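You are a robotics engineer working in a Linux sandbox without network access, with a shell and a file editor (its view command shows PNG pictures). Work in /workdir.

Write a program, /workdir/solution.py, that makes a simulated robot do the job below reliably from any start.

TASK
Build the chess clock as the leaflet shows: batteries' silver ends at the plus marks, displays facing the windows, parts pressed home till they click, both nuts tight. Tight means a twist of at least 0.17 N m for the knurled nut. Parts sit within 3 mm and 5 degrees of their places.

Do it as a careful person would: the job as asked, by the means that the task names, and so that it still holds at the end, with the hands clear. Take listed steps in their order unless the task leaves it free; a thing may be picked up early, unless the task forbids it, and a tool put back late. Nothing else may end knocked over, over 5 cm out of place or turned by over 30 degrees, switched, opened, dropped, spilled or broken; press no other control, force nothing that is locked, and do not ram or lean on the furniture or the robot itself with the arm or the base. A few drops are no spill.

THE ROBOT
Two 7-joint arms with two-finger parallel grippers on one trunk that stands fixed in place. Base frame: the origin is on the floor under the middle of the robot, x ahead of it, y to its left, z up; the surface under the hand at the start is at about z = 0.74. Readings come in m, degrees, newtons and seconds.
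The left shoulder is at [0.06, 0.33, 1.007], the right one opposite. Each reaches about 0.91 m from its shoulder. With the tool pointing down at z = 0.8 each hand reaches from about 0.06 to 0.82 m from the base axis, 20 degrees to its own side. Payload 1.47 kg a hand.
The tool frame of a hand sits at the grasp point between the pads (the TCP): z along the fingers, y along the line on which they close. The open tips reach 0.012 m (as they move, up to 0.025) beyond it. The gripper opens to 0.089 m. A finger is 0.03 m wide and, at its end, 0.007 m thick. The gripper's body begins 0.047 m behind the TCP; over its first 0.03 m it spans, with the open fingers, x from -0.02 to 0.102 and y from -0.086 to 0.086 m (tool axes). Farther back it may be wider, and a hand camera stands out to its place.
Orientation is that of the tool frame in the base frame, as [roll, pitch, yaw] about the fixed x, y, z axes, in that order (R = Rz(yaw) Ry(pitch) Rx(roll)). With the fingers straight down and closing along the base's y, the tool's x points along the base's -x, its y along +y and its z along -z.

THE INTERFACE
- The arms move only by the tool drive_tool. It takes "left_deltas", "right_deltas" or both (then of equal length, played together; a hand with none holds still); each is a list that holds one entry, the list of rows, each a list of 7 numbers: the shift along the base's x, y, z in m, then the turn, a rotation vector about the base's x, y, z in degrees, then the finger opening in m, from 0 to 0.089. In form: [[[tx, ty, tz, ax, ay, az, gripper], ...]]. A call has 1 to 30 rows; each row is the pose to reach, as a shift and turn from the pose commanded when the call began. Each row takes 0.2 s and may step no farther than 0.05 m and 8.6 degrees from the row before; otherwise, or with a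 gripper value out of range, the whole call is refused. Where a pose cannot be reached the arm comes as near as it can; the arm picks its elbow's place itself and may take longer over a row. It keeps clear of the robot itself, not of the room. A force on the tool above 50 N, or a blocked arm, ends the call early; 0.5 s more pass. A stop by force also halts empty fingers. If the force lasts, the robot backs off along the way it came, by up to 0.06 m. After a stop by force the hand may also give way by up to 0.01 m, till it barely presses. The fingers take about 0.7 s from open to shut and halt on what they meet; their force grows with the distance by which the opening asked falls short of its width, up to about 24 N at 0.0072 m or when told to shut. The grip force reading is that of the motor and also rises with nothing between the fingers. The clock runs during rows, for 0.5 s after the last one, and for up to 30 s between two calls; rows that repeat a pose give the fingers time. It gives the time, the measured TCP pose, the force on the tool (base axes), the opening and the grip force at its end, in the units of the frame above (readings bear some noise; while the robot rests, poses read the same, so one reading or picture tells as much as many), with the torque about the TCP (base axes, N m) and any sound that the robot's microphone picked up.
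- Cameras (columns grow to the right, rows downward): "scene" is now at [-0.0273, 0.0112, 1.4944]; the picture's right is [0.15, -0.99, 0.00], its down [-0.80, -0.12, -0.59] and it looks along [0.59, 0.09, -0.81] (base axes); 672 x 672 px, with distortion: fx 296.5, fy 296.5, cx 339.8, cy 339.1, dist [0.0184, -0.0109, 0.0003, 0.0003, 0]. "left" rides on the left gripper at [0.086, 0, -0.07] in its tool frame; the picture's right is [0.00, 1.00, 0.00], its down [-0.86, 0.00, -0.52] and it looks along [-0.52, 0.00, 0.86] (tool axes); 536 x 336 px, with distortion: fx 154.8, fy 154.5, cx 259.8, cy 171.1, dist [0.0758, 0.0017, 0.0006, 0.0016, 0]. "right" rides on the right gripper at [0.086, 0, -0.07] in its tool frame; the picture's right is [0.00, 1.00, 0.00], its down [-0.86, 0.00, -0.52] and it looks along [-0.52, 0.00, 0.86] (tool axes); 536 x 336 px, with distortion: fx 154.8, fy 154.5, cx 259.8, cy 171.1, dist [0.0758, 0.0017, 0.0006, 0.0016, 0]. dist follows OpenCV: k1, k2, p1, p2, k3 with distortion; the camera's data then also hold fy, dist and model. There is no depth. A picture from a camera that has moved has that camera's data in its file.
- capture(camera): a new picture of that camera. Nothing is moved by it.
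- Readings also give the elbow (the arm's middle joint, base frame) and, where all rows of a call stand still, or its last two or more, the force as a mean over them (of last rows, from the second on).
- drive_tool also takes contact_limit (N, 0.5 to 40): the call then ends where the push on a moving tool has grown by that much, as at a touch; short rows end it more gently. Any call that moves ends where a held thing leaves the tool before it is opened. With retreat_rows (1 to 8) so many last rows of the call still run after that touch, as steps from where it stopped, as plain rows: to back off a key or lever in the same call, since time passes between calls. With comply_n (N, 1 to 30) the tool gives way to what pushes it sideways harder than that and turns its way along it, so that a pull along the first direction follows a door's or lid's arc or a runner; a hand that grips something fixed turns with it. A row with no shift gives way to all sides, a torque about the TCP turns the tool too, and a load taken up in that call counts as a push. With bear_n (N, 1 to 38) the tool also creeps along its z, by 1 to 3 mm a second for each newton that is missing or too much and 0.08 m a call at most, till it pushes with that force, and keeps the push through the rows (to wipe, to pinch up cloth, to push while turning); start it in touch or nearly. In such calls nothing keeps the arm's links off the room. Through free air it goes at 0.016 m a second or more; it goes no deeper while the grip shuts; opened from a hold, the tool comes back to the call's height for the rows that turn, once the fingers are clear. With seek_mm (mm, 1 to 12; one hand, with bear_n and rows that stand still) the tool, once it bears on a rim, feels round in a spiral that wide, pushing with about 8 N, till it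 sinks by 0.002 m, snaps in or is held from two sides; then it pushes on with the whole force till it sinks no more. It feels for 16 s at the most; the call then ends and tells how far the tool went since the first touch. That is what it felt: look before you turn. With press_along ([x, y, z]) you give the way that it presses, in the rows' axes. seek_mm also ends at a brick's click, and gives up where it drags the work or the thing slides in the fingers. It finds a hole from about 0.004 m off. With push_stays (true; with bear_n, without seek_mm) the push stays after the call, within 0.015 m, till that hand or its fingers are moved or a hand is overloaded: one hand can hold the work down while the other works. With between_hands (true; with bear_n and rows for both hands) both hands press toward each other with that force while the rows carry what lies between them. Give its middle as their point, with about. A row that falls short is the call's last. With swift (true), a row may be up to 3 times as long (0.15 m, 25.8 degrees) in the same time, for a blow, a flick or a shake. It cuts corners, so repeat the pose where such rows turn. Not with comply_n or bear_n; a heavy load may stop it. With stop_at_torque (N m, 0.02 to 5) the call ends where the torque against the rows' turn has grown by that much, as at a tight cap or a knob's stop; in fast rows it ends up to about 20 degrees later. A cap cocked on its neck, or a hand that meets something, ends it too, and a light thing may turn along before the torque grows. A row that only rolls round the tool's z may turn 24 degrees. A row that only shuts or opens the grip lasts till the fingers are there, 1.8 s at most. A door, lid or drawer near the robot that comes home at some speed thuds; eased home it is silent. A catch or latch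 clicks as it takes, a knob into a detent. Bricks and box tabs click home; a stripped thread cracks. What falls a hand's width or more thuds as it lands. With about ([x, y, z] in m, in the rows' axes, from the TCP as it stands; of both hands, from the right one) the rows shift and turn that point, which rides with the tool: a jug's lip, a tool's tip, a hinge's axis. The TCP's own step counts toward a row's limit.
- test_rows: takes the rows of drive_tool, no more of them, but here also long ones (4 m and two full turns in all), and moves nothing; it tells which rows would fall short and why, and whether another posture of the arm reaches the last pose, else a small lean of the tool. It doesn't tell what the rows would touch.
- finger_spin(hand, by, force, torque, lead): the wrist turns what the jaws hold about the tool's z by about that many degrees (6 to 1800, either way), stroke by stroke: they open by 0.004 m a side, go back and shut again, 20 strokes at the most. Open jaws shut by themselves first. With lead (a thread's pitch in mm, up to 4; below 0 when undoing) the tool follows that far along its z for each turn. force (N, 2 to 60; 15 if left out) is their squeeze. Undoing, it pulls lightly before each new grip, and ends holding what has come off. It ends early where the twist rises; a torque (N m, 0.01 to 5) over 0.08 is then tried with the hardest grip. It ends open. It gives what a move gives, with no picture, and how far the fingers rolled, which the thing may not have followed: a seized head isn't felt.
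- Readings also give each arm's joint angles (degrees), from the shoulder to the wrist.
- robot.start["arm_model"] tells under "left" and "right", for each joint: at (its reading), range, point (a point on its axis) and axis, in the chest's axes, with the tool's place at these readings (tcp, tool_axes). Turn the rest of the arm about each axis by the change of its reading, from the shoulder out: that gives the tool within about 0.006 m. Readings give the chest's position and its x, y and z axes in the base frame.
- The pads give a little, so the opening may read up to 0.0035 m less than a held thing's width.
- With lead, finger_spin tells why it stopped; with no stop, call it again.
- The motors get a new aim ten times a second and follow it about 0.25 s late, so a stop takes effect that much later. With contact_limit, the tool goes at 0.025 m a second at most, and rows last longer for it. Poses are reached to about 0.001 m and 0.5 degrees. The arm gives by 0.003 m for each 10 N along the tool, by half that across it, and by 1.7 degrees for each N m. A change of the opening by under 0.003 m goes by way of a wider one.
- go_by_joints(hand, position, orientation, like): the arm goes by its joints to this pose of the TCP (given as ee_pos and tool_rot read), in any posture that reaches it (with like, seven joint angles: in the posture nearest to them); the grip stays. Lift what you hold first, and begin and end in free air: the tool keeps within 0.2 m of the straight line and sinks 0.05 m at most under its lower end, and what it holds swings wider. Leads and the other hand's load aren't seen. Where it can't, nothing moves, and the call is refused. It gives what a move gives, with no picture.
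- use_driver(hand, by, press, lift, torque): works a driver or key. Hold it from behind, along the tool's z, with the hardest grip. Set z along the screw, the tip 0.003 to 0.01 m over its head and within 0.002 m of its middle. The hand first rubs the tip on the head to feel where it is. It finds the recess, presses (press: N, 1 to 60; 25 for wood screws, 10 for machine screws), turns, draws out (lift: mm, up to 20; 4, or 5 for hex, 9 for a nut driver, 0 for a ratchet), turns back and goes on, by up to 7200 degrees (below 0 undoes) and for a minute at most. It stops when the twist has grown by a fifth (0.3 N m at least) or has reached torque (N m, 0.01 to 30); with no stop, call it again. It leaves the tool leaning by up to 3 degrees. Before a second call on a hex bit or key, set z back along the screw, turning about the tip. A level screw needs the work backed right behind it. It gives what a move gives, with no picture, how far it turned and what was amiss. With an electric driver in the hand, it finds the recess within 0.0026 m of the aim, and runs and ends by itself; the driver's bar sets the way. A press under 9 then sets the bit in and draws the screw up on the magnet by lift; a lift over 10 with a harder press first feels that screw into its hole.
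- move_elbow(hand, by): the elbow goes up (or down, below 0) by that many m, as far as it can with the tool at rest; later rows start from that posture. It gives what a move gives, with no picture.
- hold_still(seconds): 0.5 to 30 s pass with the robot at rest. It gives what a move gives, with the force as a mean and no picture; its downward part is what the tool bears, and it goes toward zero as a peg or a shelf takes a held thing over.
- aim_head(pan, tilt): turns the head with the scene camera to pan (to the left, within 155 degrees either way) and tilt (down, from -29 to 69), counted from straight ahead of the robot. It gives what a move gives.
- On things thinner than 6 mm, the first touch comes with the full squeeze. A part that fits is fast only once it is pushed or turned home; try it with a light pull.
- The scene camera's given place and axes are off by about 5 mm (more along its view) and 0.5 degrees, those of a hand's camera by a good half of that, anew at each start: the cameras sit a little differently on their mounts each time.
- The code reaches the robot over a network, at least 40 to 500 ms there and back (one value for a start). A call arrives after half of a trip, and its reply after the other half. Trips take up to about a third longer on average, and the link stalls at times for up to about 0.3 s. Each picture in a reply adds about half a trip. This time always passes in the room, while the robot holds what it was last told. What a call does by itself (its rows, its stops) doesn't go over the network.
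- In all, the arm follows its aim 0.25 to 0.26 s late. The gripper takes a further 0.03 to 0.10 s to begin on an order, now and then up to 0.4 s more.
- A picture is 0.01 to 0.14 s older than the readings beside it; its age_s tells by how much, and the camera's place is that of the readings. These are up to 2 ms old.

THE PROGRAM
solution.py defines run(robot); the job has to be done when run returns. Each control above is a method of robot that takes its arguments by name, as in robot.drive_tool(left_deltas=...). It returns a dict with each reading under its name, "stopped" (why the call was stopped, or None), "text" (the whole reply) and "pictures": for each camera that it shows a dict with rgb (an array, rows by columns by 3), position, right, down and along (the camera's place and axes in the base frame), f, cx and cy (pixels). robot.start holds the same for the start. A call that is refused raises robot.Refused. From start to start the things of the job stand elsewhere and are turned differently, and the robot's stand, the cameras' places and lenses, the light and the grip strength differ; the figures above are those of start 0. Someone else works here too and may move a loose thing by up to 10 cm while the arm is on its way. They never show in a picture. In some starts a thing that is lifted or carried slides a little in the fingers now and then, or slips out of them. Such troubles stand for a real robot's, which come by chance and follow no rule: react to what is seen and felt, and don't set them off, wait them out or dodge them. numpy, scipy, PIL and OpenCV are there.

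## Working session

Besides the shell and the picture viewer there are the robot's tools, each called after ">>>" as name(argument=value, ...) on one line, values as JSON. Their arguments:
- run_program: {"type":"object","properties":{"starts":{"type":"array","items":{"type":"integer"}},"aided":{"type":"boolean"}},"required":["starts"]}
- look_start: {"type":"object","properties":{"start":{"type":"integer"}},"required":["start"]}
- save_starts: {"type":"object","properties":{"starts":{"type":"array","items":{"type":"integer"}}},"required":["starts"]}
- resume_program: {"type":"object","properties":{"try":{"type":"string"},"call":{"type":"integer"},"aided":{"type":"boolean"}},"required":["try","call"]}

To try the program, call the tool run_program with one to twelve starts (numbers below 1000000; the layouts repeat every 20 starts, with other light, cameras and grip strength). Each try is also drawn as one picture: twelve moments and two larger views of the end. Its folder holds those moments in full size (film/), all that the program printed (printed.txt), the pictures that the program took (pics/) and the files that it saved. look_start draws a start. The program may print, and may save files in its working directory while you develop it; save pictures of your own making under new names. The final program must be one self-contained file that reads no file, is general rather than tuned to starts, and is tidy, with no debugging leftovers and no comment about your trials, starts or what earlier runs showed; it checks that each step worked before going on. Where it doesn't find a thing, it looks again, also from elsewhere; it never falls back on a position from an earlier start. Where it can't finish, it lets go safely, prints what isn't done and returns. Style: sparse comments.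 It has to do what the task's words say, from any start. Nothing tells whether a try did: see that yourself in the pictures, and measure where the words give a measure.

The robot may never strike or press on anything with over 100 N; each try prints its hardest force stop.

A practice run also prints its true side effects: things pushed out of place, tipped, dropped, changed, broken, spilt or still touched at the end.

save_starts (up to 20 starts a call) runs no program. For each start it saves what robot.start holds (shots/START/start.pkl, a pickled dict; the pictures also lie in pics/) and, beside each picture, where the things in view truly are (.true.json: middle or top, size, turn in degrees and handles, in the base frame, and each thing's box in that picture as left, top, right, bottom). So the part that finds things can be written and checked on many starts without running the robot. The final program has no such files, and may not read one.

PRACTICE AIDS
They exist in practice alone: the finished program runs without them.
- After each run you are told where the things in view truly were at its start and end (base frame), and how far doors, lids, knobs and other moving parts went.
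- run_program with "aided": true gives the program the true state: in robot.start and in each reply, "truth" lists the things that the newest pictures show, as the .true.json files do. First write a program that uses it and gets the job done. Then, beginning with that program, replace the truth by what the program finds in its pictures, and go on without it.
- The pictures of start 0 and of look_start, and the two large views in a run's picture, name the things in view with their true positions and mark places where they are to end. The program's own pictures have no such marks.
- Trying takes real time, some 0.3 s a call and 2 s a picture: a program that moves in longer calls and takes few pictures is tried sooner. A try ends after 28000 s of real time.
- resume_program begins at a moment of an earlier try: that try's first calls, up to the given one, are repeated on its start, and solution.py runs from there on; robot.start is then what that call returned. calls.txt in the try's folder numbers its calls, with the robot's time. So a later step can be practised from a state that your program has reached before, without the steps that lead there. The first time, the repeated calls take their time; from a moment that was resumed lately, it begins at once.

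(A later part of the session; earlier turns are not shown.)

```bash
cd /workdir; cat src/g_scout.py src/z_debug.py
```

```text
# ---------------------------------------------------------------- looking around

CLEAR = 0.105


class Scout:
    """Moves the hands over the table and keeps track of what is on it."""

    def __init__(self, robot):
        self.rig, self.table = Rig(robot), Table()
        self.hands, self.board = self.rig.hands, self.table.board
        self.head_mount = np.zeros(6)
        self.board_views = []

    def load(self, hand):
        return next((thing for thing in self.table.things if thing.carrier is hand), None)

    def park(self, hand):
        rest = hand.radial(45 * hand.sign, 0.36, self.table.z + 0.26)
        if norm((hand.aim - rest)[:3, 3]) > 0.02:
            hand.travel(rest, self.table.z + 0.2)

    def bring(self, hand, goal, opening=None):
        """Takes the hand over everything on the table to the goal, with the other hand out of the way."""
        self.park(self.other(hand))
        load = self.load(hand)
        hang = 0.025 if load is None else max(0.025, hand.pose[2, 3] - carry(load.pose, load.shape.corners)[:, 2].min())
        hand.travel(goal, self.table.z + CLEAR + hang, opening)

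    def other(self, hand):
        return self.hands[hand is self.hands[0]]

    def overview(self):
        for hand in self.hands:
            self.park(hand)
        return self.rig.look('scene', self.head_mount)

    def find_large(self, wanted):
        for pan, tilt in ((0, 52), (20, 58), (-20, 58)):
            self.rig.call('aim_head', pan=pan, tilt=tilt)
            view = self.overview()
            self.table.search(view, [0.55, 0], 0.66, [t for t in wanted if t.place is None], close=False)
            if all(thing.place is not None for thing in wanted):
                return view
        raise Trouble('not found: ' + ', '.join(t.name for t in wanted if t.place is None))

    def calibrate(self, hand):
        """Finds how the hand's camera sits on its mount from views of the board; gives the board's pose."""
        centre = self.board.pose[:3, 3] + 0.03 * UP
        outward = np.radians(4) * unit(np.cross(centre - hand.shoulder, UP))
        ring = [(50, -12, 0.06), (100, 18, -0.06), (155, -12, -0.06), (205, 18, 0.06), (260, -12, 0.06), (310, 10, -0.06)]
        views, poses = [], []
        for bearing, lean, aside in ring:
            T = pose(centre, hand.azimuth(centre) + bearing, lean) @ DOWN @ shift(-0.035, aside, -0.105)
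            for _ in range(10):
                goal = shift(z=max(0, self.table.z + CLEAR + 0.02 - T[2, 3])) @ T
                T = turned(T, outward, centre)
                if hand.reaches(goal):
                    self.bring(hand, goal, 0.0)
                    view = hand.look()
                    guess = self.table.locate(view, self.board, [self.board.pose], 0.04)[1]
                    result = fit([(BOARD, SAME)], guess, [(view, SAME, [])], np.array([0.01, 0.01, 0.01, 0.5, 0.5, 10]),
                                 (6, 5, 4, 3, 2))
                    _log('  view', round(result.support, 2), result.count, _d(result.pose))  #dbg
                    if result.support > 0.65:
                        views.append(view)
                        poses.append(result.pose)
                    break
        if len(views) < 4:
            raise Trouble(f'the {hand.side} camera does not make out the board')
        design = np.vstack([np.hstack([np.eye(3), -view.camera[:3, :3]]) for view in views])
        solution = np.linalg.lstsq(design, np.concatenate([T[:3, 3] for T in poses]), rcond=None)[0]
        hand.mount[:3] += solution[3:]
        result = fit([(BOARD, SAME)], pose(solution[:3], yaw_of(poses[0])), [(view, SAME, []) for view in views],
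                     np.array([0.01, 0.01, 0.01, 0, 0, 10]), (4, 3, 2, 2, 2, 2), [hand.mount])
        _log('calibrated', hand.side, round(result.support, 2), _d(result.pose), _d(twist(hand.mount)))  #dbg
        self.board_views += [(view, result.pose) for view in views]
        return result.pose

    def prepare(self):
        self.find_large([self.board])
        coarse = self.board.pose
        self.board.place = self.calibrate(self.hands[0])
        self.table.z = self.board.pose[2, 3]
        second = self.hands[1]
        second.bias += (self.board.pose - self.calibrate(second))[:3, 3]
        second.aim = shift(*second.bias) @ second.aim
        view = self.overview()
        self.head_mount[:3] += (self.board.pose - coarse)[:3, 3] @ view.camera[:3, :3]
        fit([(BOARD, SAME)], self.board.pose, [(view, SAME, [])], np.zeros(6), mounts=[self.head_mount])
        _log('head', _d(twist(self.head_mount)))  #dbg
        self.table.chart(self.find_large([t for t in self.table.missing() if t.large]))
        for _ in self.sweep(self.board.middle, 0.5, 16):
            if not self.table.missing():
                break

    def look_over(self, spot, hand=None, height=CLEAR + 0.03):
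        hand = hand or min(self.hands, key=lambda h: norm(spot - h.shoulder) + 0.15 * norm(spot - h.aim[:3, 3]))
        radius = np.clip(norm((spot - hand.shoulder)[:2]), 0.32, 0.9)
        for lean in range(0, 41, 5):
            goal = hand.radial(hand.azimuth(spot), radius, self.table.z, lean) @ shift(-0.03, 0, -0.17)
            goal[2, 3] = max(goal[2, 3], self.table.z + height)
            if hand.reaches(goal):
                break
        self.bring(hand, goal, 0.0)
        view = hand.look()
        self.table.update(view, spot, 0.12)
        return view

    def sweep(self, near, spread, looks):
        """Looks at the table patch by patch, the likeliest first; yields each view and its patch's middle."""
        table = self.table
        promise = np.where(table.bare, 0.02, 1) * np.exp(-norm(table.surface - near) / spread) * (table.inland > 0.02)
        for _ in range(looks):
            for shape, T in table.bodies():
                local = carry(inv(T), table.surface)[:, :2]
                promise[((local > shape.low[:2] - 0.01) & (local < shape.high[:2] + 0.01)).all(1)] = 0
            spot = max(table.surface[table.inland > 0.04][::23], key=lambda s: promise @ (norm(table.surface - s) < 0.11))
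            view = self.look_over(spot)
            _log('looked', spot[:2], 'missing', [t.name for t in table.missing()])  #dbg
            yield view, spot
            away = norm(table.surface - spot)
            seen = view.sees(table.surface, table.bodies()) & view.inside(view.pixels(table.surface), 15)
            promise *= np.where(seen & (away < 0.18), 0.05, np.where(away < 0.11, 0.5, 1))

    def survey(self, thing, spot):
        """Looks at the spot from three sides; gives the thing's pose if it lies there in any attitude."""
        hand, planner, views = min(self.hands, key=lambda h: norm(spot - h.shoulder)), Planner(self.table, thing), []
        lowest = max(spot[2] + min(thing.shape.radius, 0.06) + 0.04, self.table.z + 0.06)
        for bearing in sorted((75, 180, 285), reverse=bool(hand.posture(hand.aim)[3] > 180)):
            for lean, rise in product((0, 15, 30), (0, 0.025, 0.05, 0.08)):
                goal = hand.radial(hand.azimuth(spot), max(0.25, norm((spot - hand.shoulder)[:2])), lowest + rise, lean)
                goal = goal @ pose(yaw=180 - bearing) @ shift(-0.025)
                if planner.cost(hand, shift(z=-0.01) @ goal, 0.0, 0.05) < 2.5:
                    self.bring(hand, goal, 0.0)
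                    views.append(hand.look())
                    break
        return self.table.resolve(views, thing, spot) if len(views) > 1 else None

    def find(self, thing):
        """Looks for a thing that has been moved or has fallen."""
        table, near = self.table, thing.last_seen
        if not thing.fallen and thing.large:
            self.find_large([thing])
        elif not thing.fallen and near is not None:
            self.look_over(near)
        elif thing.fallen:
            thing.place = self.survey(thing, np.array([*near[:2], table.z + 0.02]))
        if thing.place is not None:
            return
        table.chart(self.overview())
        tried = []
        for view, middle in self.sweep(self.board.middle if near is None else near, 0.12, 16):
            spots = table.surface[(norm(table.surface - middle) < 0.18) & (table.inland > 0.008)] + 0.008 * UP
            for spot in tried:
                spots = spots[norm(spots - spot) > 0.04]
            sign, spot = table.trace([view], thing, spots)
            _log('  trace', round(sign, 2), spot, _true(thing.name, spot, SAME))  #dbg
            if thing.place is None and sign > 0.08:
                thing.fallen, thing.place = True, self.survey(thing, spot)
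                tried.append(spot)
            if thing.place is not None:
                return
        raise Defeat('it is nowhere to be seen')

    def follow_board(self, hand):
        """Measures the board's pose anew, from where the hand is if it can; gives the view that showed it."""
        view = hand.look()
        if self.table.track(view, self.board):
            return view
        for aside in (0, 0.08, -0.08):
            view = self.look_over(self.board.middle + [0, aside, 0], hand, 0.22)
            if self.table.track(view, self.board, 0.11, 48):
                return view
        raise Trouble('the board is not where it was')

    def plus_side(self, y):
        """1 or -1: toward which end of the board's y this battery holder has its plus mark."""
        leads = []
        for view, T in self.board_views:
            ends = [view.brightness(carry(T, np.array([[13 + arm, y + 22 * side, 10.3] for arm in (-3, 3)]) * MM), [(BOARD, T)])
                    for side in SIDES]
            leads.append(ends[0] - ends[1])
        _log('plus', np.round(leads, 2))  #dbg
        return np.sign(np.nansum(leads))

    def orient_top(self, view, thing):
        """Tells from the corner holes which way round the top panel lies; False if the view doesn't show it."""
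        sides = [view.brightness(carry(thing.pose, np.array([[x, 40 * side, 5.1] for x in (-87, 87)]) * MM),
                                 self.table.bodies(thing)) for side in SIDES]
        _log('corner holes', np.round(sides, 2))  #dbg
        if sides[1] < 0.7 * sides[0]:
            thing.place = thing.place @ pose(yaw=180)
        return min(sides) < 0.7 * max(sides)




import pickle as _pickle  #dbg
class _Recorder:  #dbg
    def __init__(self, robot):  #dbg
        self._r, self.start, self.Refused, self.n = robot, robot.start, robot.Refused, 0  #dbg
        self._f = open('record.pkl', 'wb'); self._dump('start', {}, robot.start)  #dbg
    def _dump(self, name, args, o):  #dbg
        o = dict(o); o['pictures'] = {c: {k: v for k, v in p.items() if k != 'rgb'} for c, p in o.get('pictures', {}).items()}  #dbg
        _pickle.dump((name, args, o), self._f); self._f.flush()  #dbg
    def __getattr__(self, name):  #dbg
        def f(**a):  #dbg
            o = getattr(self._r, name)(**a); self._dump(name, a, o); self.n += 1; _N[0] = self.n  #dbg
            if name == 'capture': _TRUTH[:] = o.get('truth') or []  #dbg
            extra = [l for l in o['text'].split('\n') if l.split(':')[0] not in self.start and 'joints allow' not in l and 'mean' not in l[:40] and l.strip()]  #dbg
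            opt = {k: (round(v, 2) if isinstance(v, float) else v) for k, v in a.items() if 'deltas' not in k and k != 'press_along'}  #dbg
            if name != 'capture' and (extra or opt):  #dbg
                s = a.get('hand') or ('left' if 'left_deltas' in a else 'right')  #dbg
                print(f'   [{self.n}] {name[:6]} {s[0]} {opt} F{o[s + "_ft_force"]} w{o[s + "_width"]}', ' | '.join(extra)[:420])  #dbg
            return o  #dbg
        return f  #dbg
_N = [0]  #dbg
def _log(*a): print(f'[{_N[0]}]', *a)  #dbg
def _d(T): return ' '.join(f'{v:.2f}' for v in [*(T[:3, 3] / MM), *np.degrees(rotvec_of(T))])  #dbg
def _show(view, bodies, others, tag):  #dbg
    nm = {id(k.shape): n for n, k in KINDS.items()}; B = lambda l: [(nm[id(s)], T) for s, T in l]  #dbg
    if _SAVE: _pickle.dump((_N[0], view._n, tag, view.given, view.mount, view._rob, B(bodies), B(others)), _SAVE[0]); _SAVE[0].flush()  #dbg
_SAVE, _TRUTH = [], []  #dbg
def _true(name, at, frame):  #dbg
    c = [np.array(t['centre']) - at for t in _TRUTH if name.split()[-1] in t['name'] and 'centre' in t]  #dbg
    return 'true-est ' + str((min(c, key=norm) @ frame[:3, :3] / MM).round(1)) if c else ''  #dbg
_look = Rig.look  #dbg
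def _look2(self, *a):  #dbg
    v = _look(self, *a); v._n = _N[0]; v._rob = [(h.read('width'), h.pose) for h in self.hands]; return v  #dbg
Rig.look = _look2  #dbg
_run = run  #dbg
def run(robot):  #dbg
    import contextlib, traceback; _SAVE.append(open('shows.pkl', 'wb'))  #dbg
    np.set_printoptions(precision=4, suppress=True, linewidth=200)  #dbg
    with open('log.txt', 'w', buffering=1) as f, contextlib.redirect_stdout(f):  #dbg
        try: _run(_Recorder(robot))  #dbg
        except Exception: print(traceback.format_exc())  #dbg
    print(''.join(open('log.txt').readlines()[-2:])[-300:])  #dbg
```

```bash
cd /workdir; cat src/h_job.py
```

```text
# ---------------------------------------------------------------- handling parts

class Handler(Scout):
    """Picks parts up, measures how they are held and changes the hold."""

    def pick(self, thing, grasp):
        if not np.isfinite(grasp.cost):
            raise Defeat('neither hand can get at it')
        hand, root = grasp.hand, thing.carrier or thing
        closing = (thing.pose @ grasp.tool)[:3, 1]
        back = unit(UP - closing[2] * closing)
        self.bring(hand, shift(*0.06 * back) @ thing.pose @ grasp.tool, grasp.opening)
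        before = thing.pose
        self.table.update(hand.look(), thing.middle, 0.07)
        if thing.pose is None or apart(thing.shape, before, thing.pose) > 0.012:
            raise Trouble('it is not where it was')
        goal = thing.pose @ grasp.tool
        free = hand.approach(shift(*0.022 * back) @ goal, 0.001) and hand.approach(goal)
        result = self.table.refine(hand.look(), root, root.pose)
        _log('  between', free, round(result.support, 2), result.count, _d(inv(root.pose) @ result.pose))  #dbg
        if result.support < 0.4 and result.count > 40 and not thing.fallen:
            raise Trouble('it is not between the fingers')
        if free or norm((hand.pose - goal)[:3, 3]) < 0.003:
            hand.grip(0.0)
        slip = (inv(hand.pose) @ goal)[:3, 3]
        _log('gripped', thing.name, hand.read('width'), slip / MM, hand.read('ft_force'))  #dbg
        thing.haunts += [thing.pose] * (thing.carrier is not None)
        if abs(hand.read('width') - grasp.width) > 0.0032:
            hand.grip(grasp.opening)
            thing.lose(fallen=True)
            raise Trouble('the fingers did not close on it')
        thing.put(hand, shift(slip[0], 0, slip[2]) @ grasp.held)
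        hand.loaded = True
        hand.go(shift(*0.01 * back) @ hand.aim, shift(*0.02 * back) @ hand.aim, step=0.015)

    def check_hold(self, hand, view):
        """Measures where the part is between the fingers; tells whether it is about where it was."""
        thing = self.load(hand)
        result = fit([(thing.shape, SAME)], thing.place, [(view, hand.pose, self.table.bodies(thing))],
                     np.array([0.001, 0.0008, 0.0004, 0.1, 0.3, 0.4]))
        _log('hold', thing.name, round(result.support, 2), result.count, ((result.pose - thing.place)[:3, 3] / MM).round(1), np.degrees(rotvec_of(result.pose @ inv(thing.place))).round(2), _true(thing.name, carry(hand.pose @ result.pose, thing.shape.middle), hand.pose))  #dbg
        _show(view, [(thing.shape, hand.pose @ result.pose)], self.table.bodies(thing), 'hold')  #dbg
        steady = result.count < 20 or result.support > 0.45 and apart(thing.shape, thing.place, result.pose) < 0.0027
        if result.support > 0.6 and result.count > 30:
            thing.place = result.pose
        return steady

    def measure(self, thing, shots, steady):
        """Measures from views of another camera how the part is held, widely unless the hold is steady."""
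        shape, starts = thing.shape, [thing.place]
        if not steady:
            evidence = [(Evidence(view, carry(frame @ thing.place, shape.middle), 1.3 * shape.radius + 0.012,
                                  shape.radius / 20, []), frame) for view, frame, _ in shots]
            guesses = [shift(z=z) @ turned(thing.place, [0, pitch, 0], 0.02 * UP)
                       for z, pitch in lattice([-0.003, 0.002, 0.008], np.linspace(-0.5, 0.5, 11))]
            starts += climb(lambda T: sum(e.support(shape, frame @ T) for e, frame in evidence), shape, guesses,
                            np.array([0.002, 0, 0.002, 0, 4, 0]), 3)
            starts += [shift(z=z) @ thing.place for z in (-0.002, 0.002, 0.004, 0.006, 0.008)]
        keyed = thing.name == 'buzzer'
        slack = np.array([0.003, 0.001, 0.003, 0.5, 5, 20 if keyed else 0.5])

        def best_of(places):
            return max((fit([(shape, SAME)], T, shots, slack, (6, 4, 3, 2, 2)) for T in places),
                       key=lambda result: result.support * np.sqrt(result.count))

        best = best_of(starts)
        if keyed:
            best = best_of(best.pose @ pose(yaw=yaw) for yaw in range(0, 90, 15))
        _log('  shown', round(best.support, 2), best.count, _d(inv(thing.place) @ best.pose), _true(thing.name, carry(shots[-1][1] @ best.pose, shape.middle), shots[-1][1]))  #dbg
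        for v, F, _ in shots: _show(v, [(shape, F @ best.pose)], [], 'shown')  #dbg
        if best.support > 0.4:
            thing.place = best.pose

    def present(self, hand, steady):
        """Shows the held part to the other hand's camera."""
        thing, watcher = self.load(hand), self.other(hand)
        stage = np.array([0.42, -0.1 * hand.sign, self.table.z + 0.265])
        swings = (78, 102) if thing.shape.radius < 0.025 else (0, 25)
        hand.travel(pose(stage + [0, 0.16 * hand.sign, 0.02], 180 + swings[0] * hand.sign) @ DOWN, self.table.z + 0.2)
        post = stage - [0, (0.014 + 0.4 * thing.shape.radius * thing.large) * hand.sign, 0.072]
        watcher.travel(pose(post, -90 * hand.sign, 80) @ DOWN, post[2])
        shots = []
        for swing in swings:
            T = pose(stage, 180 + swing * hand.sign) @ DOWN
            part = T @ thing.place
            T = turned(T, unit(np.cross(part[:3, 2], UP)) * np.radians(min(tilt_of(part), 20)))
            hand.go(centred(thing.shape, T @ thing.place, stage) @ inv(thing.place))
            shots.append((watcher.look(), hand.pose, []))
        self.measure(thing, shots, steady)
        hand.go(shift(y=0.12 * hand.sign) @ hand.aim)
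        self.park(watcher)

    def hand_over(self, giver, holds):
        """Passes the part to the other hand, which takes it in one of these holds."""
        thing, taker = self.load(giver), self.other(giver)
        width, body = thing.kind.width * MM, gripper(giver.read('width')).points
        body = carry(inv(thing.place), body[body[:, 2] < -0.02])
        options = []
        for rank, held in enumerate(holds):
            cost = rank / 4 - 300 * gripper(width + 0.012).distance(carry(held, body))
            for lean, roll in product((90, 65, 45, 20, 0), range(0, 360, 30)):
                T = pose(yaw=-90 * giver.sign, pitch=-lean) @ pose(yaw=roll) @ DOWN
                part = centred(thing.shape, T @ thing.place, np.array([0.45, 0, self.table.z + 0.26]))
                options.append((cost + giver.strain(part @ inv(thing.place)) + taker.strain(part @ inv(held)), part, held))
        cost, part, held = min(options, key=first)
        _log('HANDOVER', thing.name, cost, giver.posture(part @ inv(thing.place)).round(2), taker.posture(part @ inv(held)).round(2))  #dbg
        if not np.isfinite(cost):
            return self.set_down(giver)
        self.park(taker)
        giver.travel(part @ inv(thing.place), self.table.z + 0.22)
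        ready = part @ inv(held) @ shift(z=-0.04)
        taker.go(shift(y=0.12 * taker.sign) @ ready, ready, opening=width + 0.012)
        self.measure(thing, [(hand.look(), giver.pose, []) for hand in self.hands], True)
        taker.approach(thing.pose @ inv(held))
        taker.grip(0.0)
        _log('  taken', taker.read('width'), _d(inv(taker.pose) @ thing.pose @ inv(held)), taker.read('ft_force'))  #dbg
        taken = abs(taker.read('width') - width) < 0.002
        if taken:
            slip = (inv(taker.pose) @ thing.pose - held)[:3, 3]
            thing.put(taker, shift(slip[0], 0, slip[2]) @ held)
            taker.loaded = True
        leaver = giver if taken else taker
        leaver.grip(max(leaver.read('width'), 0 if taken else width) + 0.01)
        away = leaver.aim @ shift(z=-0.05)
        leaver.go(away, shift(y=0.1 * leaver.sign) @ away, step=0.015)
        return self.park(leaver)

    def free_spot(self, thing):
        """A clear place on the table that both hands reach."""
        table = self.table
        points = np.concatenate([carry(T, shape.points[::9]) for shape, T in table.bodies(thing)] + [table.surface[~table.bare]])
        spots = table.surface[table.inland > thing.shape.radius + 0.04][::3]
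        room = np.array([norm(points[:, :2] - spot[:2]).min() for spot in spots]) - thing.shape.radius
        far = np.max([norm(spots - hand.shoulder) for hand in self.hands], 0)
        return spots[np.argmin(np.maximum(far, 0.68) - 6 * np.minimum(room, 0.04))]

    def set_down(self, hand, sure=False):
        """Puts the held part on a free spot, upright if the hold allows it."""
        thing, opening = self.load(hand), hand.read('width') + 0.008
        spot, planner = self.free_spot(thing), Planner(self.table, thing)
        options = []
        for yaw, (penalty, attitude) in product(range(0, 360, 30), ((0, SAME), (AWKWARD, DOWN @ thing.place))):
            rest = grounded(thing.shape, centred(thing.shape, pose(yaw=yaw) @ attitude, spot), self.table.z)
            options.append((penalty + planner.cost(hand, rest @ inv(thing.place), opening, 0.08), rest))
        rest = min(options, key=first)[1]
        _log('SETDOWN', thing.name, spot, tilt_of(rest))  #dbg
        self.bring(hand, shift(z=0.035) @ rest @ inv(thing.place))
        hand.lower(0.038, 2.5, 0.002)
        hand.grip(opening)
        thing.put(None, rest)
        if not sure or tilt_of(rest) > 1:
            thing.lose(fallen=True)
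        hand.rise(0.06)

    def back_off(self):
        """Lifts the hands off the work and takes note of a part that has left them."""
        for hand in self.hands:
            thing = self.load(hand)
            if thing and (hand.read('width') < 0.002 or not hand.loaded):
                _log('LOST', thing.name, thing.middle)  #dbg
                thing.lose(fallen=True)
                hand.grip(max(hand.opening, 0.004))
            if hand.pose[2, 3] < self.table.z + 0.15:
                hand.rise(self.table.z + 0.16 - hand.pose[2, 3])
        if norm((self.hands[0].pose - self.hands[1].pose)[:3, 3]) < 0.2:
            for hand in self.hands:
                away = hand.aim @ shift(z=-0.04)
                hand.go(away, shift(y=0.1 * hand.sign) @ away)


# ---------------------------------------------------------------- the job

# The leaflet's steps: part, seat on the board in mm, and turn.
STEPS = [('buzzer', (0, 24, 12), 0), ('timer', (0, -14, 12.4), 90),
         ('battery', (27.5, 42, 12), -90), ('battery', (27.5, -42, 12), -90),
         ('display', (-30, 44, 12), -90), ('display', (-30, -44, 12), -90),
         ('long panel', (39, 0, 10), 90), ('window panel', (-39, 0, 10), 90),
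         ('short panel', (0, 86, 10), 0), ('short panel', (0, -86, 10), 0),
         ('top panel', (0, 0, 60), -90), ('nut', (40, 87, 65), 0), ('nut', (40, -87, 65), 0),
         ('white button', (0, 52, 66.5), 0), ('black button', (0, -52, 66.5), 0),
         ('yellow button', (30, 0, 66.5), 0), ('red button', (-30, 0, 66.5), 0)]
THREAD, PITCH = 6, 1.0      # mm
TWISTS = (0.24, 0.24, 0.24, 0.21, 0.21, 0.19)   # N m; less where the fingers slip on the knurl


class Job(Handler):
    def seats(self, thing, seat):
        symmetry = 90 if thing.name == 'buzzer' and thing.carrier else thing.kind.symmetry
        return [self.board.pose @ seat @ turn for turn in equivalents(symmetry)]

    def gap(self, thing, seat):
        """How far the part still stands above its seat."""
        return (inv(self.board.pose @ seat) @ thing.pose)[2, 3]

    def fetch(self, thing, seat):
        """Picks the part up; one that no hand can take to its seat is first moved nearer."""
        if thing.name == 'top panel':
            self.orient_top(self.look_over(thing.middle), thing)
        planner, seats = Planner(self.table, thing), self.seats(thing, seat)
        grasp = Grasp(np.inf)
        if tilt_of(thing.pose) < 5:
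            grasp = planner.best(self.hands, thing.pose, seats, **dict(leans=(0,)) if thing.name == 'nut' else {})
        if grasp.cost > AWKWARD and thing.fallen:
            grasp = min(grasp, planner.rescue(self.hands, thing.pose, seats), key=lambda g: g.cost)
        relayed = grasp.cost > 30 and not thing.fallen
        if relayed:
            spot = self.free_spot(thing)
            grasp = planner.best(self.hands, thing.pose, [pose(spot, yaw) for yaw in range(0, 360, 30)])
        _log('PLAN', thing.name, round(grasp.cost, 2), grasp.hand and (grasp.hand.side, grasp.opening, grasp.hand.posture(thing.pose @ grasp.tool).round(2), _d(grasp.held)), 'RELAY' * bool(relayed))  #dbg
        self.pick(thing, grasp)
        if relayed:
            self.set_down(grasp.hand, sure=True)

    def align(self, hand, seat, measured):
        """Brings the held part to just above its seat."""
        thing = self.load(hand)
        depth = thing.kind.depth * MM

        def above(height):
            return shift(z=height) @ self.board.pose @ seat @ inv(thing.place)

        high = max(depth + 0.025, 0.09 - seat[2, 3])
        aside = -0.1 * self.board.pose[:3, 0] * (thing.name == 'top panel')
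        self.bring(hand, shift(*aside) @ above(high))
        if not self.check_hold(hand, self.follow_board(hand)) and not measured:
            raise Trouble('it has moved in the fingers')
        if apart(thing.shape, thing.pose, above(high) @ thing.place) > 0.006:
            hand.travel(above(high), hand.aim[2, 3])
        hand.approach(above(depth + 0.002), 0.0007 if 'panel' in thing.name else 0.0012)

    def wiggle(self, hand, length, sink=0.0, **options):
        """Rubs the part lightly around on its seat's rim."""
        part, rows = self.load(hand).pose, []
        for t in np.linspace(0, 1, 29)[1:]:
            size = min(1, 5 * t, 5 * (1 - t))
            move = size * length * np.sin(7 * np.pi * t), size * 0.0013 * np.sin(9 * np.pi * t), -sink * np.sqrt(t)
            rows.append(part @ pose(move, 0.4 * size * np.sin(4 * np.pi * t)) @ inv(part) @ hand.aim)
        hand.drive(rows, **options)

    def slide_in(self, hand, thing, seat):
        """Feels a panel into its grooves or over its studs, and pushes it down."""
        for _ in range(7):
            if hand.lower(0.004, 2.5, 0.0008) or hand.rests():
                _log('  rests', _d(inv(self.board.pose @ seat) @ thing.pose), hand.read('mean force') if not self.rig.reading['stopped'] else '')  #dbg
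                self.wiggle(hand, 0.002 if thing.name in WALLS else 0.0013, 0.0015)
            elif self.gap(thing, seat) < thing.kind.depth * MM - 0.004:
                break
        else:
            raise Trouble('it did not enter')
        hand.lower(self.gap(thing, seat) + 0.012, 10, 0.003)
        _log('push', _d(inv(self.board.pose @ seat) @ thing.pose))  #dbg
        if self.gap(thing, seat) > 0.002:
            raise Trouble('it sticks')

    def press_in(self, hand, thing, seat):
        clicks = self.rig.clicks
        hand.drive([hand.aim] * 3, bear_n=14, seek_mm=3, press_along=[0, 0, -1])
        _log('seek', _d(inv(self.board.pose @ seat) @ thing.pose))  #dbg
        if self.rig.clicks == clicks and self.gap(thing, seat) < thing.kind.depth * MM - 0.002:
            hand.lower(self.gap(thing, seat) + 0.009, 20, 0.001)
            _log('push', _d(inv(self.board.pose @ seat) @ thing.pose))  #dbg
        if self.rig.clicks == clicks:
            raise Trouble('it did not click home')

    def screw_on(self, hand, nut, seat):
        """Sets the nut on its stud and runs it down until it is tight."""
        hand.lower(0.008, 2.5, 0.0006)
        _log('touch', _d(inv(self.board.pose @ seat) @ nut.pose))  #dbg
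        for length in (0.0012, 0.002):
            if self.gap(nut, seat) > (THREAD + 1) * MM:
                self.wiggle(hand, length, bear_n=2.5, press_along=[0, 0, -1])
                _log('wiggle', _d(inv(self.board.pose @ seat) @ nut.pose))  #dbg
        if self.gap(nut, seat) > (THREAD + 2) * MM:
            raise Trouble('it did not go on its stud')
        hand.loaded, rolled = False, 0
        for torque in TWISTS:
            reply = self.rig.call('finger_spin', hand=hand.side, by=900, lead=PITCH, torque=torque)
            hand.aim, hand.opening = hand.pose, nut.kind.width * MM + 0.012
            rolled += reply['fingers rolled']
            nut.put(self.board, shift(z=max(0, THREAD - rolled / 360 * PITCH) * MM) @ seat)
            self.table.track(hand.look(), self.board)
            _log('   nut', rolled, reply['stopped'], _true('nut', nut.middle, SAME))  #dbg
            if 'twist' in (reply['stopped'] or '') and self.gap(nut, seat) < 0.002:
                return
            if hand.read('width') < nut.kind.width * MM:
                break
            centre = nut.pose @ holding(nut.kind, 0, 0)
            hand.approach(turned(centre, np.radians(yaw_of(hand.pose @ inv(centre))) * UP))
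        hand.rise(0.08)
        self.verify(hand, nut)
        raise Defeat('it does not come tight')

    def verify(self, hand, thing):
        """Makes sure by sight that the part is where it has been put on the board."""
        result = self.table.refine(self.follow_board(hand), thing, thing.pose)
        _log('  verify', thing.name, round(result.support, 2), result.count, round(apart(thing.shape, thing.pose, result.pose) / MM, 1))  #dbg
        if result.count > 40 and (result.support < 0.35 or norm((thing.pose - result.pose)[:3, 3]) > 0.003):
            found = self.survey(thing, thing.middle)
            if found is not None and norm(carry(found, thing.shape.middle) - thing.middle) > 0.005:
                thing.put(None, found)
                thing.fallen = True
                raise Trouble('it is not in its place')

    def insert(self, hand, seat, measured):
        thing = self.load(hand)
        self.align(hand, seat, measured)
        if thing.name == 'nut':
            self.screw_on(hand, thing, seat)
        else:
            (self.slide_in if 'panel' in thing.name else self.press_in)(hand, thing, seat)
            hand.grip(hand.read('width') + RELEASE)
        thing.put(self.board, seat)
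        hand.rise(0.08)
        self.verify(hand, thing)
        _log('DONE', thing.name, 'board', _d(self.board.pose), _true(thing.name, thing.middle, self.board.pose))  #dbg

    def advance(self, thing, seat):
        """Takes the part one stage nearer to its seat, from wherever it is."""
        if thing.carrier not in self.hands:
            if thing.pose is None:
                self.find(thing.carrier or thing)
                _log('FOUND', thing.name, thing.middle, round(tilt_of(thing.pose)), _true(thing.name, thing.middle, SAME))  #dbg
            if 'panel' in thing.name and min(apart(thing.shape, thing.pose, T) for T in self.seats(thing, seat)) < 0.0025:
                return thing.put(self.board, seat)
            thing.misses = 0
            return self.fetch(thing, seat)
        hand, planner = thing.carrier, Planner(self.table, thing)
        steady = self.check_hold(hand, hand.look()) and not thing.misses
        fitting = planner.placing(hand, thing.place, hand.read('width'), self.seats(thing, seat))[0] < 2 * AWKWARD
        if fitting and thing.misses < 3 and (not steady or thing.name == 'buzzer'):
            self.present(hand, steady)
        cost, goal = planner.placing(hand, thing.place, hand.read('width'), self.seats(thing, seat))
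        off_axis = thing.name == 'nut' and (norm(thing.place[:2, 3]) > 0.0025 or tilt_of(thing.place @ DOWN) > 4)
        _log('  onward', steady, round(cost, 1), off_axis)  #dbg
        if cost < 2 * AWKWARD and thing.misses < 3 and not off_axis:
            thing.misses += 1
            return self.insert(hand, inv(self.board.pose) @ goal, not steady)
        holds = planner.free_holds(thing.place, hand.read('width'))
        return self.hand_over(hand, holds) if holds else self.set_down(hand)

    def fit_part(self, thing, seat):
        troubled = False
        thing.haunts = [self.board.pose @ seat]
        for _ in range(20):
            try:
                if troubled:
                    self.back_off()
                troubled = False
                if thing.carrier is self.board:
                    return
                self.advance(thing, seat)
            except Trouble as trouble:
                print(f'The {thing.name}: {trouble}.')
                _log('TROUBLE', thing.name, trouble)  #dbg
                troubled = True
        raise Defeat('too many attempts have failed')

    def withdraw(self):
        """Lets go of whatever is held and takes the hands away."""
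        with suppress(Trouble):
            self.back_off()
        for hand in sorted(self.hands, key=lambda h: not h.loaded):
            with suppress(Trouble):
                if hand.loaded:
                    self.set_down(hand)
                self.park(hand)

    def build(self):
        steps = list(STEPS)
        try:
            self.prepare()
            while steps:
                name, at, yaw = steps[0]
                thing = next(t for t in self.table.things if t.name == name and t.carrier is not self.board)
                self.fit_part(thing, pose(np.array(at) * MM, 90 * self.plus_side(at[1]) if name == 'battery' else yaw))
                del steps[0]
            print('The clock is built.')
        except (Trouble, Defeat) as reason:
            print(f'Stopped at the {steps[0][0]}: {reason}. Not fitted:', ', '.join(step[0] for step in steps))
        self.withdraw()


def run(robot):
    Job(robot).build()
```

```bash
cd /workdir; cat ex/t_res.py ex/fell.py ex/base.py ex/x_drop.py; cat f lg
```

```text
import sys,time,io,contextlib,pickle;sys.path[:0]=['/workdir','/workdir/ex']
import numpy as np
from fell import cases
rng=np.random.default_rng(1);out=[]
for G,s,n,name,t,vs,o,mv in cases([int(a) for a in sys.argv[1:]]):
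    th=G['Thing'](name);c=np.array(t['centre']);t0=time.time();tb=G['Table']();tb.bodies=lambda *a:o
    with contextlib.redirect_stdout(io.StringIO()) as f:T=tb.resolve(vs,th,c+rng.normal(size=3)*.015)
    L=[l.split() for l in f.getvalue().split('\n') if l]
    tk=np.arange(-.12,.12,.008);sg,sp=tb.trace(vs[:1],th,G['lattice'](c[0]+tk,c[1]+tk,[.748]))
    print(s,n,name[:8],t['tilt'],'->',T is not None and f"t{G['tilt_of'](T):.0f} e{np.linalg.norm(G['carry'](T,th.shape.middle)-c)*1e3:.1f}",' '.join(L[-1][2:7]),f'{time.time()-t0:.0f}s trace {sg:.2f} {np.linalg.norm(sp-c)*1e3:.0f}',flush=True)
    if T is not None:out.append((name,T,[(next(k for k,v in G['KINDS'].items() if v.shape is s_),T_) for s_,T_ in o]))
pickle.dump(out,open(f'ex/fallen{sys.argv[1]}.pkl','wb'))
import sys,re,ast,pickle;sys.path[:0]=['/workdir','/workdir/ex']
import numpy as np,tl,cv2
from shows import shows
def cases(ss=(1,5,16,13)):
  for s in ss:
    d=f'keep/014/014_start{s}';G,out=shows(d,True);rec=tl.record(d)
    F=[(int(m[1]),m[2],ast.literal_eval(m[3])) for m in (re.match(r'\[(\d+)\] FELL (.*?) (\{.*\}) from',l) for l in open(d+'/log.txt')) if m]
    for n,name,t in F:
        v=[o for o in out if o[1]=='fell' and n<o[0]<n+13 and o[5][0]==name]
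        if len(v)<2 or name=='yellow button':continue
        tr=[min([x for x in rec[o[0]][2]['truth'] if x['name']==t['name']] or [t],key=lambda x:np.linalg.norm(np.subtract(x['centre'],t['centre']))) for o in v]
        yield G,s,n,name,tr[-1],[o[2] for o in v],v[0][4],np.linalg.norm(np.subtract(tr[0]['centre'],tr[-1]['centre']))
if __name__=='__main__':
  ims=[]
  for G,s,n,name,t,vs,o,mv in cases():
    if t['tilt']>5 and 'panel' not in name or name in('white button','buzzer') and s==16:
        v=vs[1];c=np.array(t['centre']);uv=v.pixels(c);r=int(G['KINDS'][name].shape.radius/np.linalg.norm(c-v.eye)*155*1.3)+2
        im=cv2.getRectSubPix(v.image.astype(np.uint8),(2*r,2*r),tuple(uv));im=cv2.resize(im,(160,160),interpolation=cv2.INTER_CUBIC);im=(255*(im/255)**.7).astype(np.uint8)
        cv2.putText(im,f"{name[:6]} {t['tilt']} mv{mv*1e3:.0f}",(2,12),0,.45,(255,255,0));ims.append(im)
  tl.save('a',tl.grid(ims,7))
import numpy as np, cv2, time, pickle
from scipy.spatial.transform import Rotation as Rot

def tool(yaw=0., lean=0.):
    return Rot.from_euler('z', yaw, degrees=True) * Rot.from_euler('y', lean, degrees=True) * Rot.from_euler('xyz', [180, 0, 180], degrees=True)

class Arm:
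    def __init__(s, robot, side):
        s.r = robot; s.side = side; s.take(robot.start); s.p = s.pos.copy(); s.R = s.rot; s.g = min(s.width, .089)
    def take(s, o):
        s.o = o
        s.pos = np.array(o[s.side + '_ee_pos']); s.rot = Rot.from_euler('xyz', o[s.side + '_tool_rot'], degrees=True)
        s.width = o[s.side + '_width']; s.f = np.array(o[s.side + '_ft_force'])
    def rows(s, rows, **k):
        o = s.r.drive_tool(**{s.side + '_deltas': [[[float(x) for x in r] for r in rows]]}, **k)
        s.take(o)
        if o['stopped'] or 'bear_n' in k:
            print('STOP', o['stopped']); s.p = s.pos.copy(); s.R = s.rot
        else:
            s.p = s.p + rows[-1][:3]; s.R = Rot.from_rotvec(rows[-1][3:6], degrees=True) * s.R
        if np.linalg.norm(s.p-s.pos)>.012 or (s.R*s.rot.inv()).magnitude()>.06:
            print('SHORT',s.p,s.pos,[l for l in o['text'].split('\n') if l.split(':')[0] not in s.r.start]); s.p = s.pos.copy(); s.R = s.rot
        s.g = rows[-1][6]
        return o
    def go(s, p=None, R=None, g=None, v=.04, hold=2, **k):
        p = s.p if p is None else np.array(p, float); R = s.R if R is None else R; g = s.g if g is None else g
        while True:
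            d = p - s.p; w = (R * s.R.inv()).as_rotvec(degrees=True)
            n = max(1, int(np.ceil(max(np.linalg.norm(d) / v, np.linalg.norm(w) / 8))))
            rows = [[*(d * min(i, n) / n), *(w * min(i, n) / n), g] for i in range(1, min(n + hold, 30) + 1)]
            o = s.rows(rows, **k)
            if n <= 30 or o['stopped']: return o

def _tr(name, near):
    c = [t for t in _TRUTH if name.split()[-1] in t['name'] and 'holder' not in t['name'] and 'rack' not in t['name'] and ('panel' not in name or t['name'] == name)]
    return min(c, key=lambda t: norm(np.array(t['centre']) - near), default=None)
def _inspect(self, thing, hand):
    hand.travel(shift(z=self.table.z + .17 - hand.aim[2, 3]) @ hand.aim, 0, 0.0); hand.look()
    t = _tr(thing.name, thing.last_seen)
    if t is None or t['centre'][2] < .7: return _log('GONE', thing.name)
    at = np.array(t['centre']); planner = Planner(self.table, thing)
    _log('FELL', thing.name, t, 'from', thing.last_seen)
    for psi, z in ((180, .135), (90, .06), (180, .06), (270, .06)):
        for dz in (0, .03, .06):
            T = hand.posed(np.array([*at[:2], self.table.z + z + dz, psi, 0, 0])) @ shift(-.012)
            if planner.cost(hand, T, .04, .05) < 4:
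                self.bring(hand, T, .04); v = hand.look(); t = _tr(thing.name, at) or t
                _show(v, [(thing.shape, shift(*np.array(t['centre']) - thing.shape.middle))], self.table.bodies(), 'fell'); break
    thing.put(None, shift(*at[:2], self.table.z) @ pose(yaw=t['yaw']))
def _drops(self):
    self.prepare(); self.table.update = lambda *a: 0
    for k in (0, 1, 15, 11, 13, 2, 4, 16, 12, 14, 5, 8, 7):
        name, at, yaw = STEPS[k]
        thing = next(t for t in self.table.things if t.name == name and t.last_seen is None)
        try:
            self.fetch(thing, pose(np.array(at) * MM, yaw)); hand = thing.carrier
            spot = self.free_spots(thing)[0]
            self.bring(hand, hand.posed(np.array([*spot[:2], self.table.z + .135, 180, 0, 0])))
            hand.drive([shift(x=.01) @ hand.aim, shift(x=.02) @ hand.aim, hand.aim], thing.kind.width * MM + .002); thing.lose()
            _inspect(self, thing, hand)
        except Trouble as e:
            _log('TROUBLE', name, e); self.back_off(); thing.last_seen = 0
_fit_part, _build, _back = Job.fit_part, Job.build, Job.back_off
class _Skip(Exception): pass
def _back2(self):
    held = [(self.load(h), h) for h in self.hands if self.load(h)]; _back(self)
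    for thing, hand in held:
        if thing.carrier is None: _inspect(self, thing, hand); raise _Skip()
def _fit2(self, thing, seat):
    try: return _fit_part(self, thing, seat)
    except _Skip: return False
Job.back_off, Job.fit_part = _back2, _fit2
def _torque(self):
    del STEPS[12:], STEPS[:10]; tighten = self.tighten
    def more(hand, nut, seat):
        tighten(hand, nut, seat)
        for q in (.24, .3, .38, .5, .7):
            self.rig.call('finger_spin', hand=hand.side, by=20, lead=1.0, torque=q); hand.aim = hand.pose
            self.table.track(hand.look(), self.board); _log('TORQUE', q, _tr('nut', nut.middle)['yaw'], _tr('top panel', nut.middle)['yaw'])
    self.tighten = more; _build(self)
def _choose(self):
    y = self.rig.robot.start['left_ee_pos'][1]
    (_torque if abs(y - .4605) < 3e-4 else _drops if min(abs(y - v) for v in (YS)) < 3e-4 else _build)(self)
Job.build = _choose
# notes
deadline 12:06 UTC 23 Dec
#!/bin/bash
grep -v "settled\|contact_limit': [0-9.]*} F[^ ]* [^ ]* [^ ]* w[0-9.]* $" | sed "s/the force on the tool changed.*/CONTACT/; s/out of reach, approached as far as the arm can/OOR/; s/stopped in row \([0-9]*\) ([a-z]* hand)/r\1/; s/{'bear_n': 14, 'seek_mm': 3}/seek/; s/'contact_limit'/cl/; s/ 0.00 0.00 0.00 / /" | cut -c1-${1:-170}
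#!/bin/bash
# lg DIR [exclude regex]: compact log
grep -v "${2:-option\|  view\|track\|orient\|found\|looked}" $1/log.txt | sed -e 's/stopped in row \([0-9]*\) ([a-z]* hand): /ST\1 /; s/the force on the tool changed by as much as was asked/touch/; s/; the commanded pose now lies on the row.s line, as far along as the tool got//; s/; the commanded pose is now the measured one/ =meas/; s/the [a-z]* tool went since the first touch/went/; s/it sank and bears again, or is held from two sides/sank/; s/drive_ //; s/contact_limit/cl/; s/  */ /g' | cut -c1-${W:-260}
```

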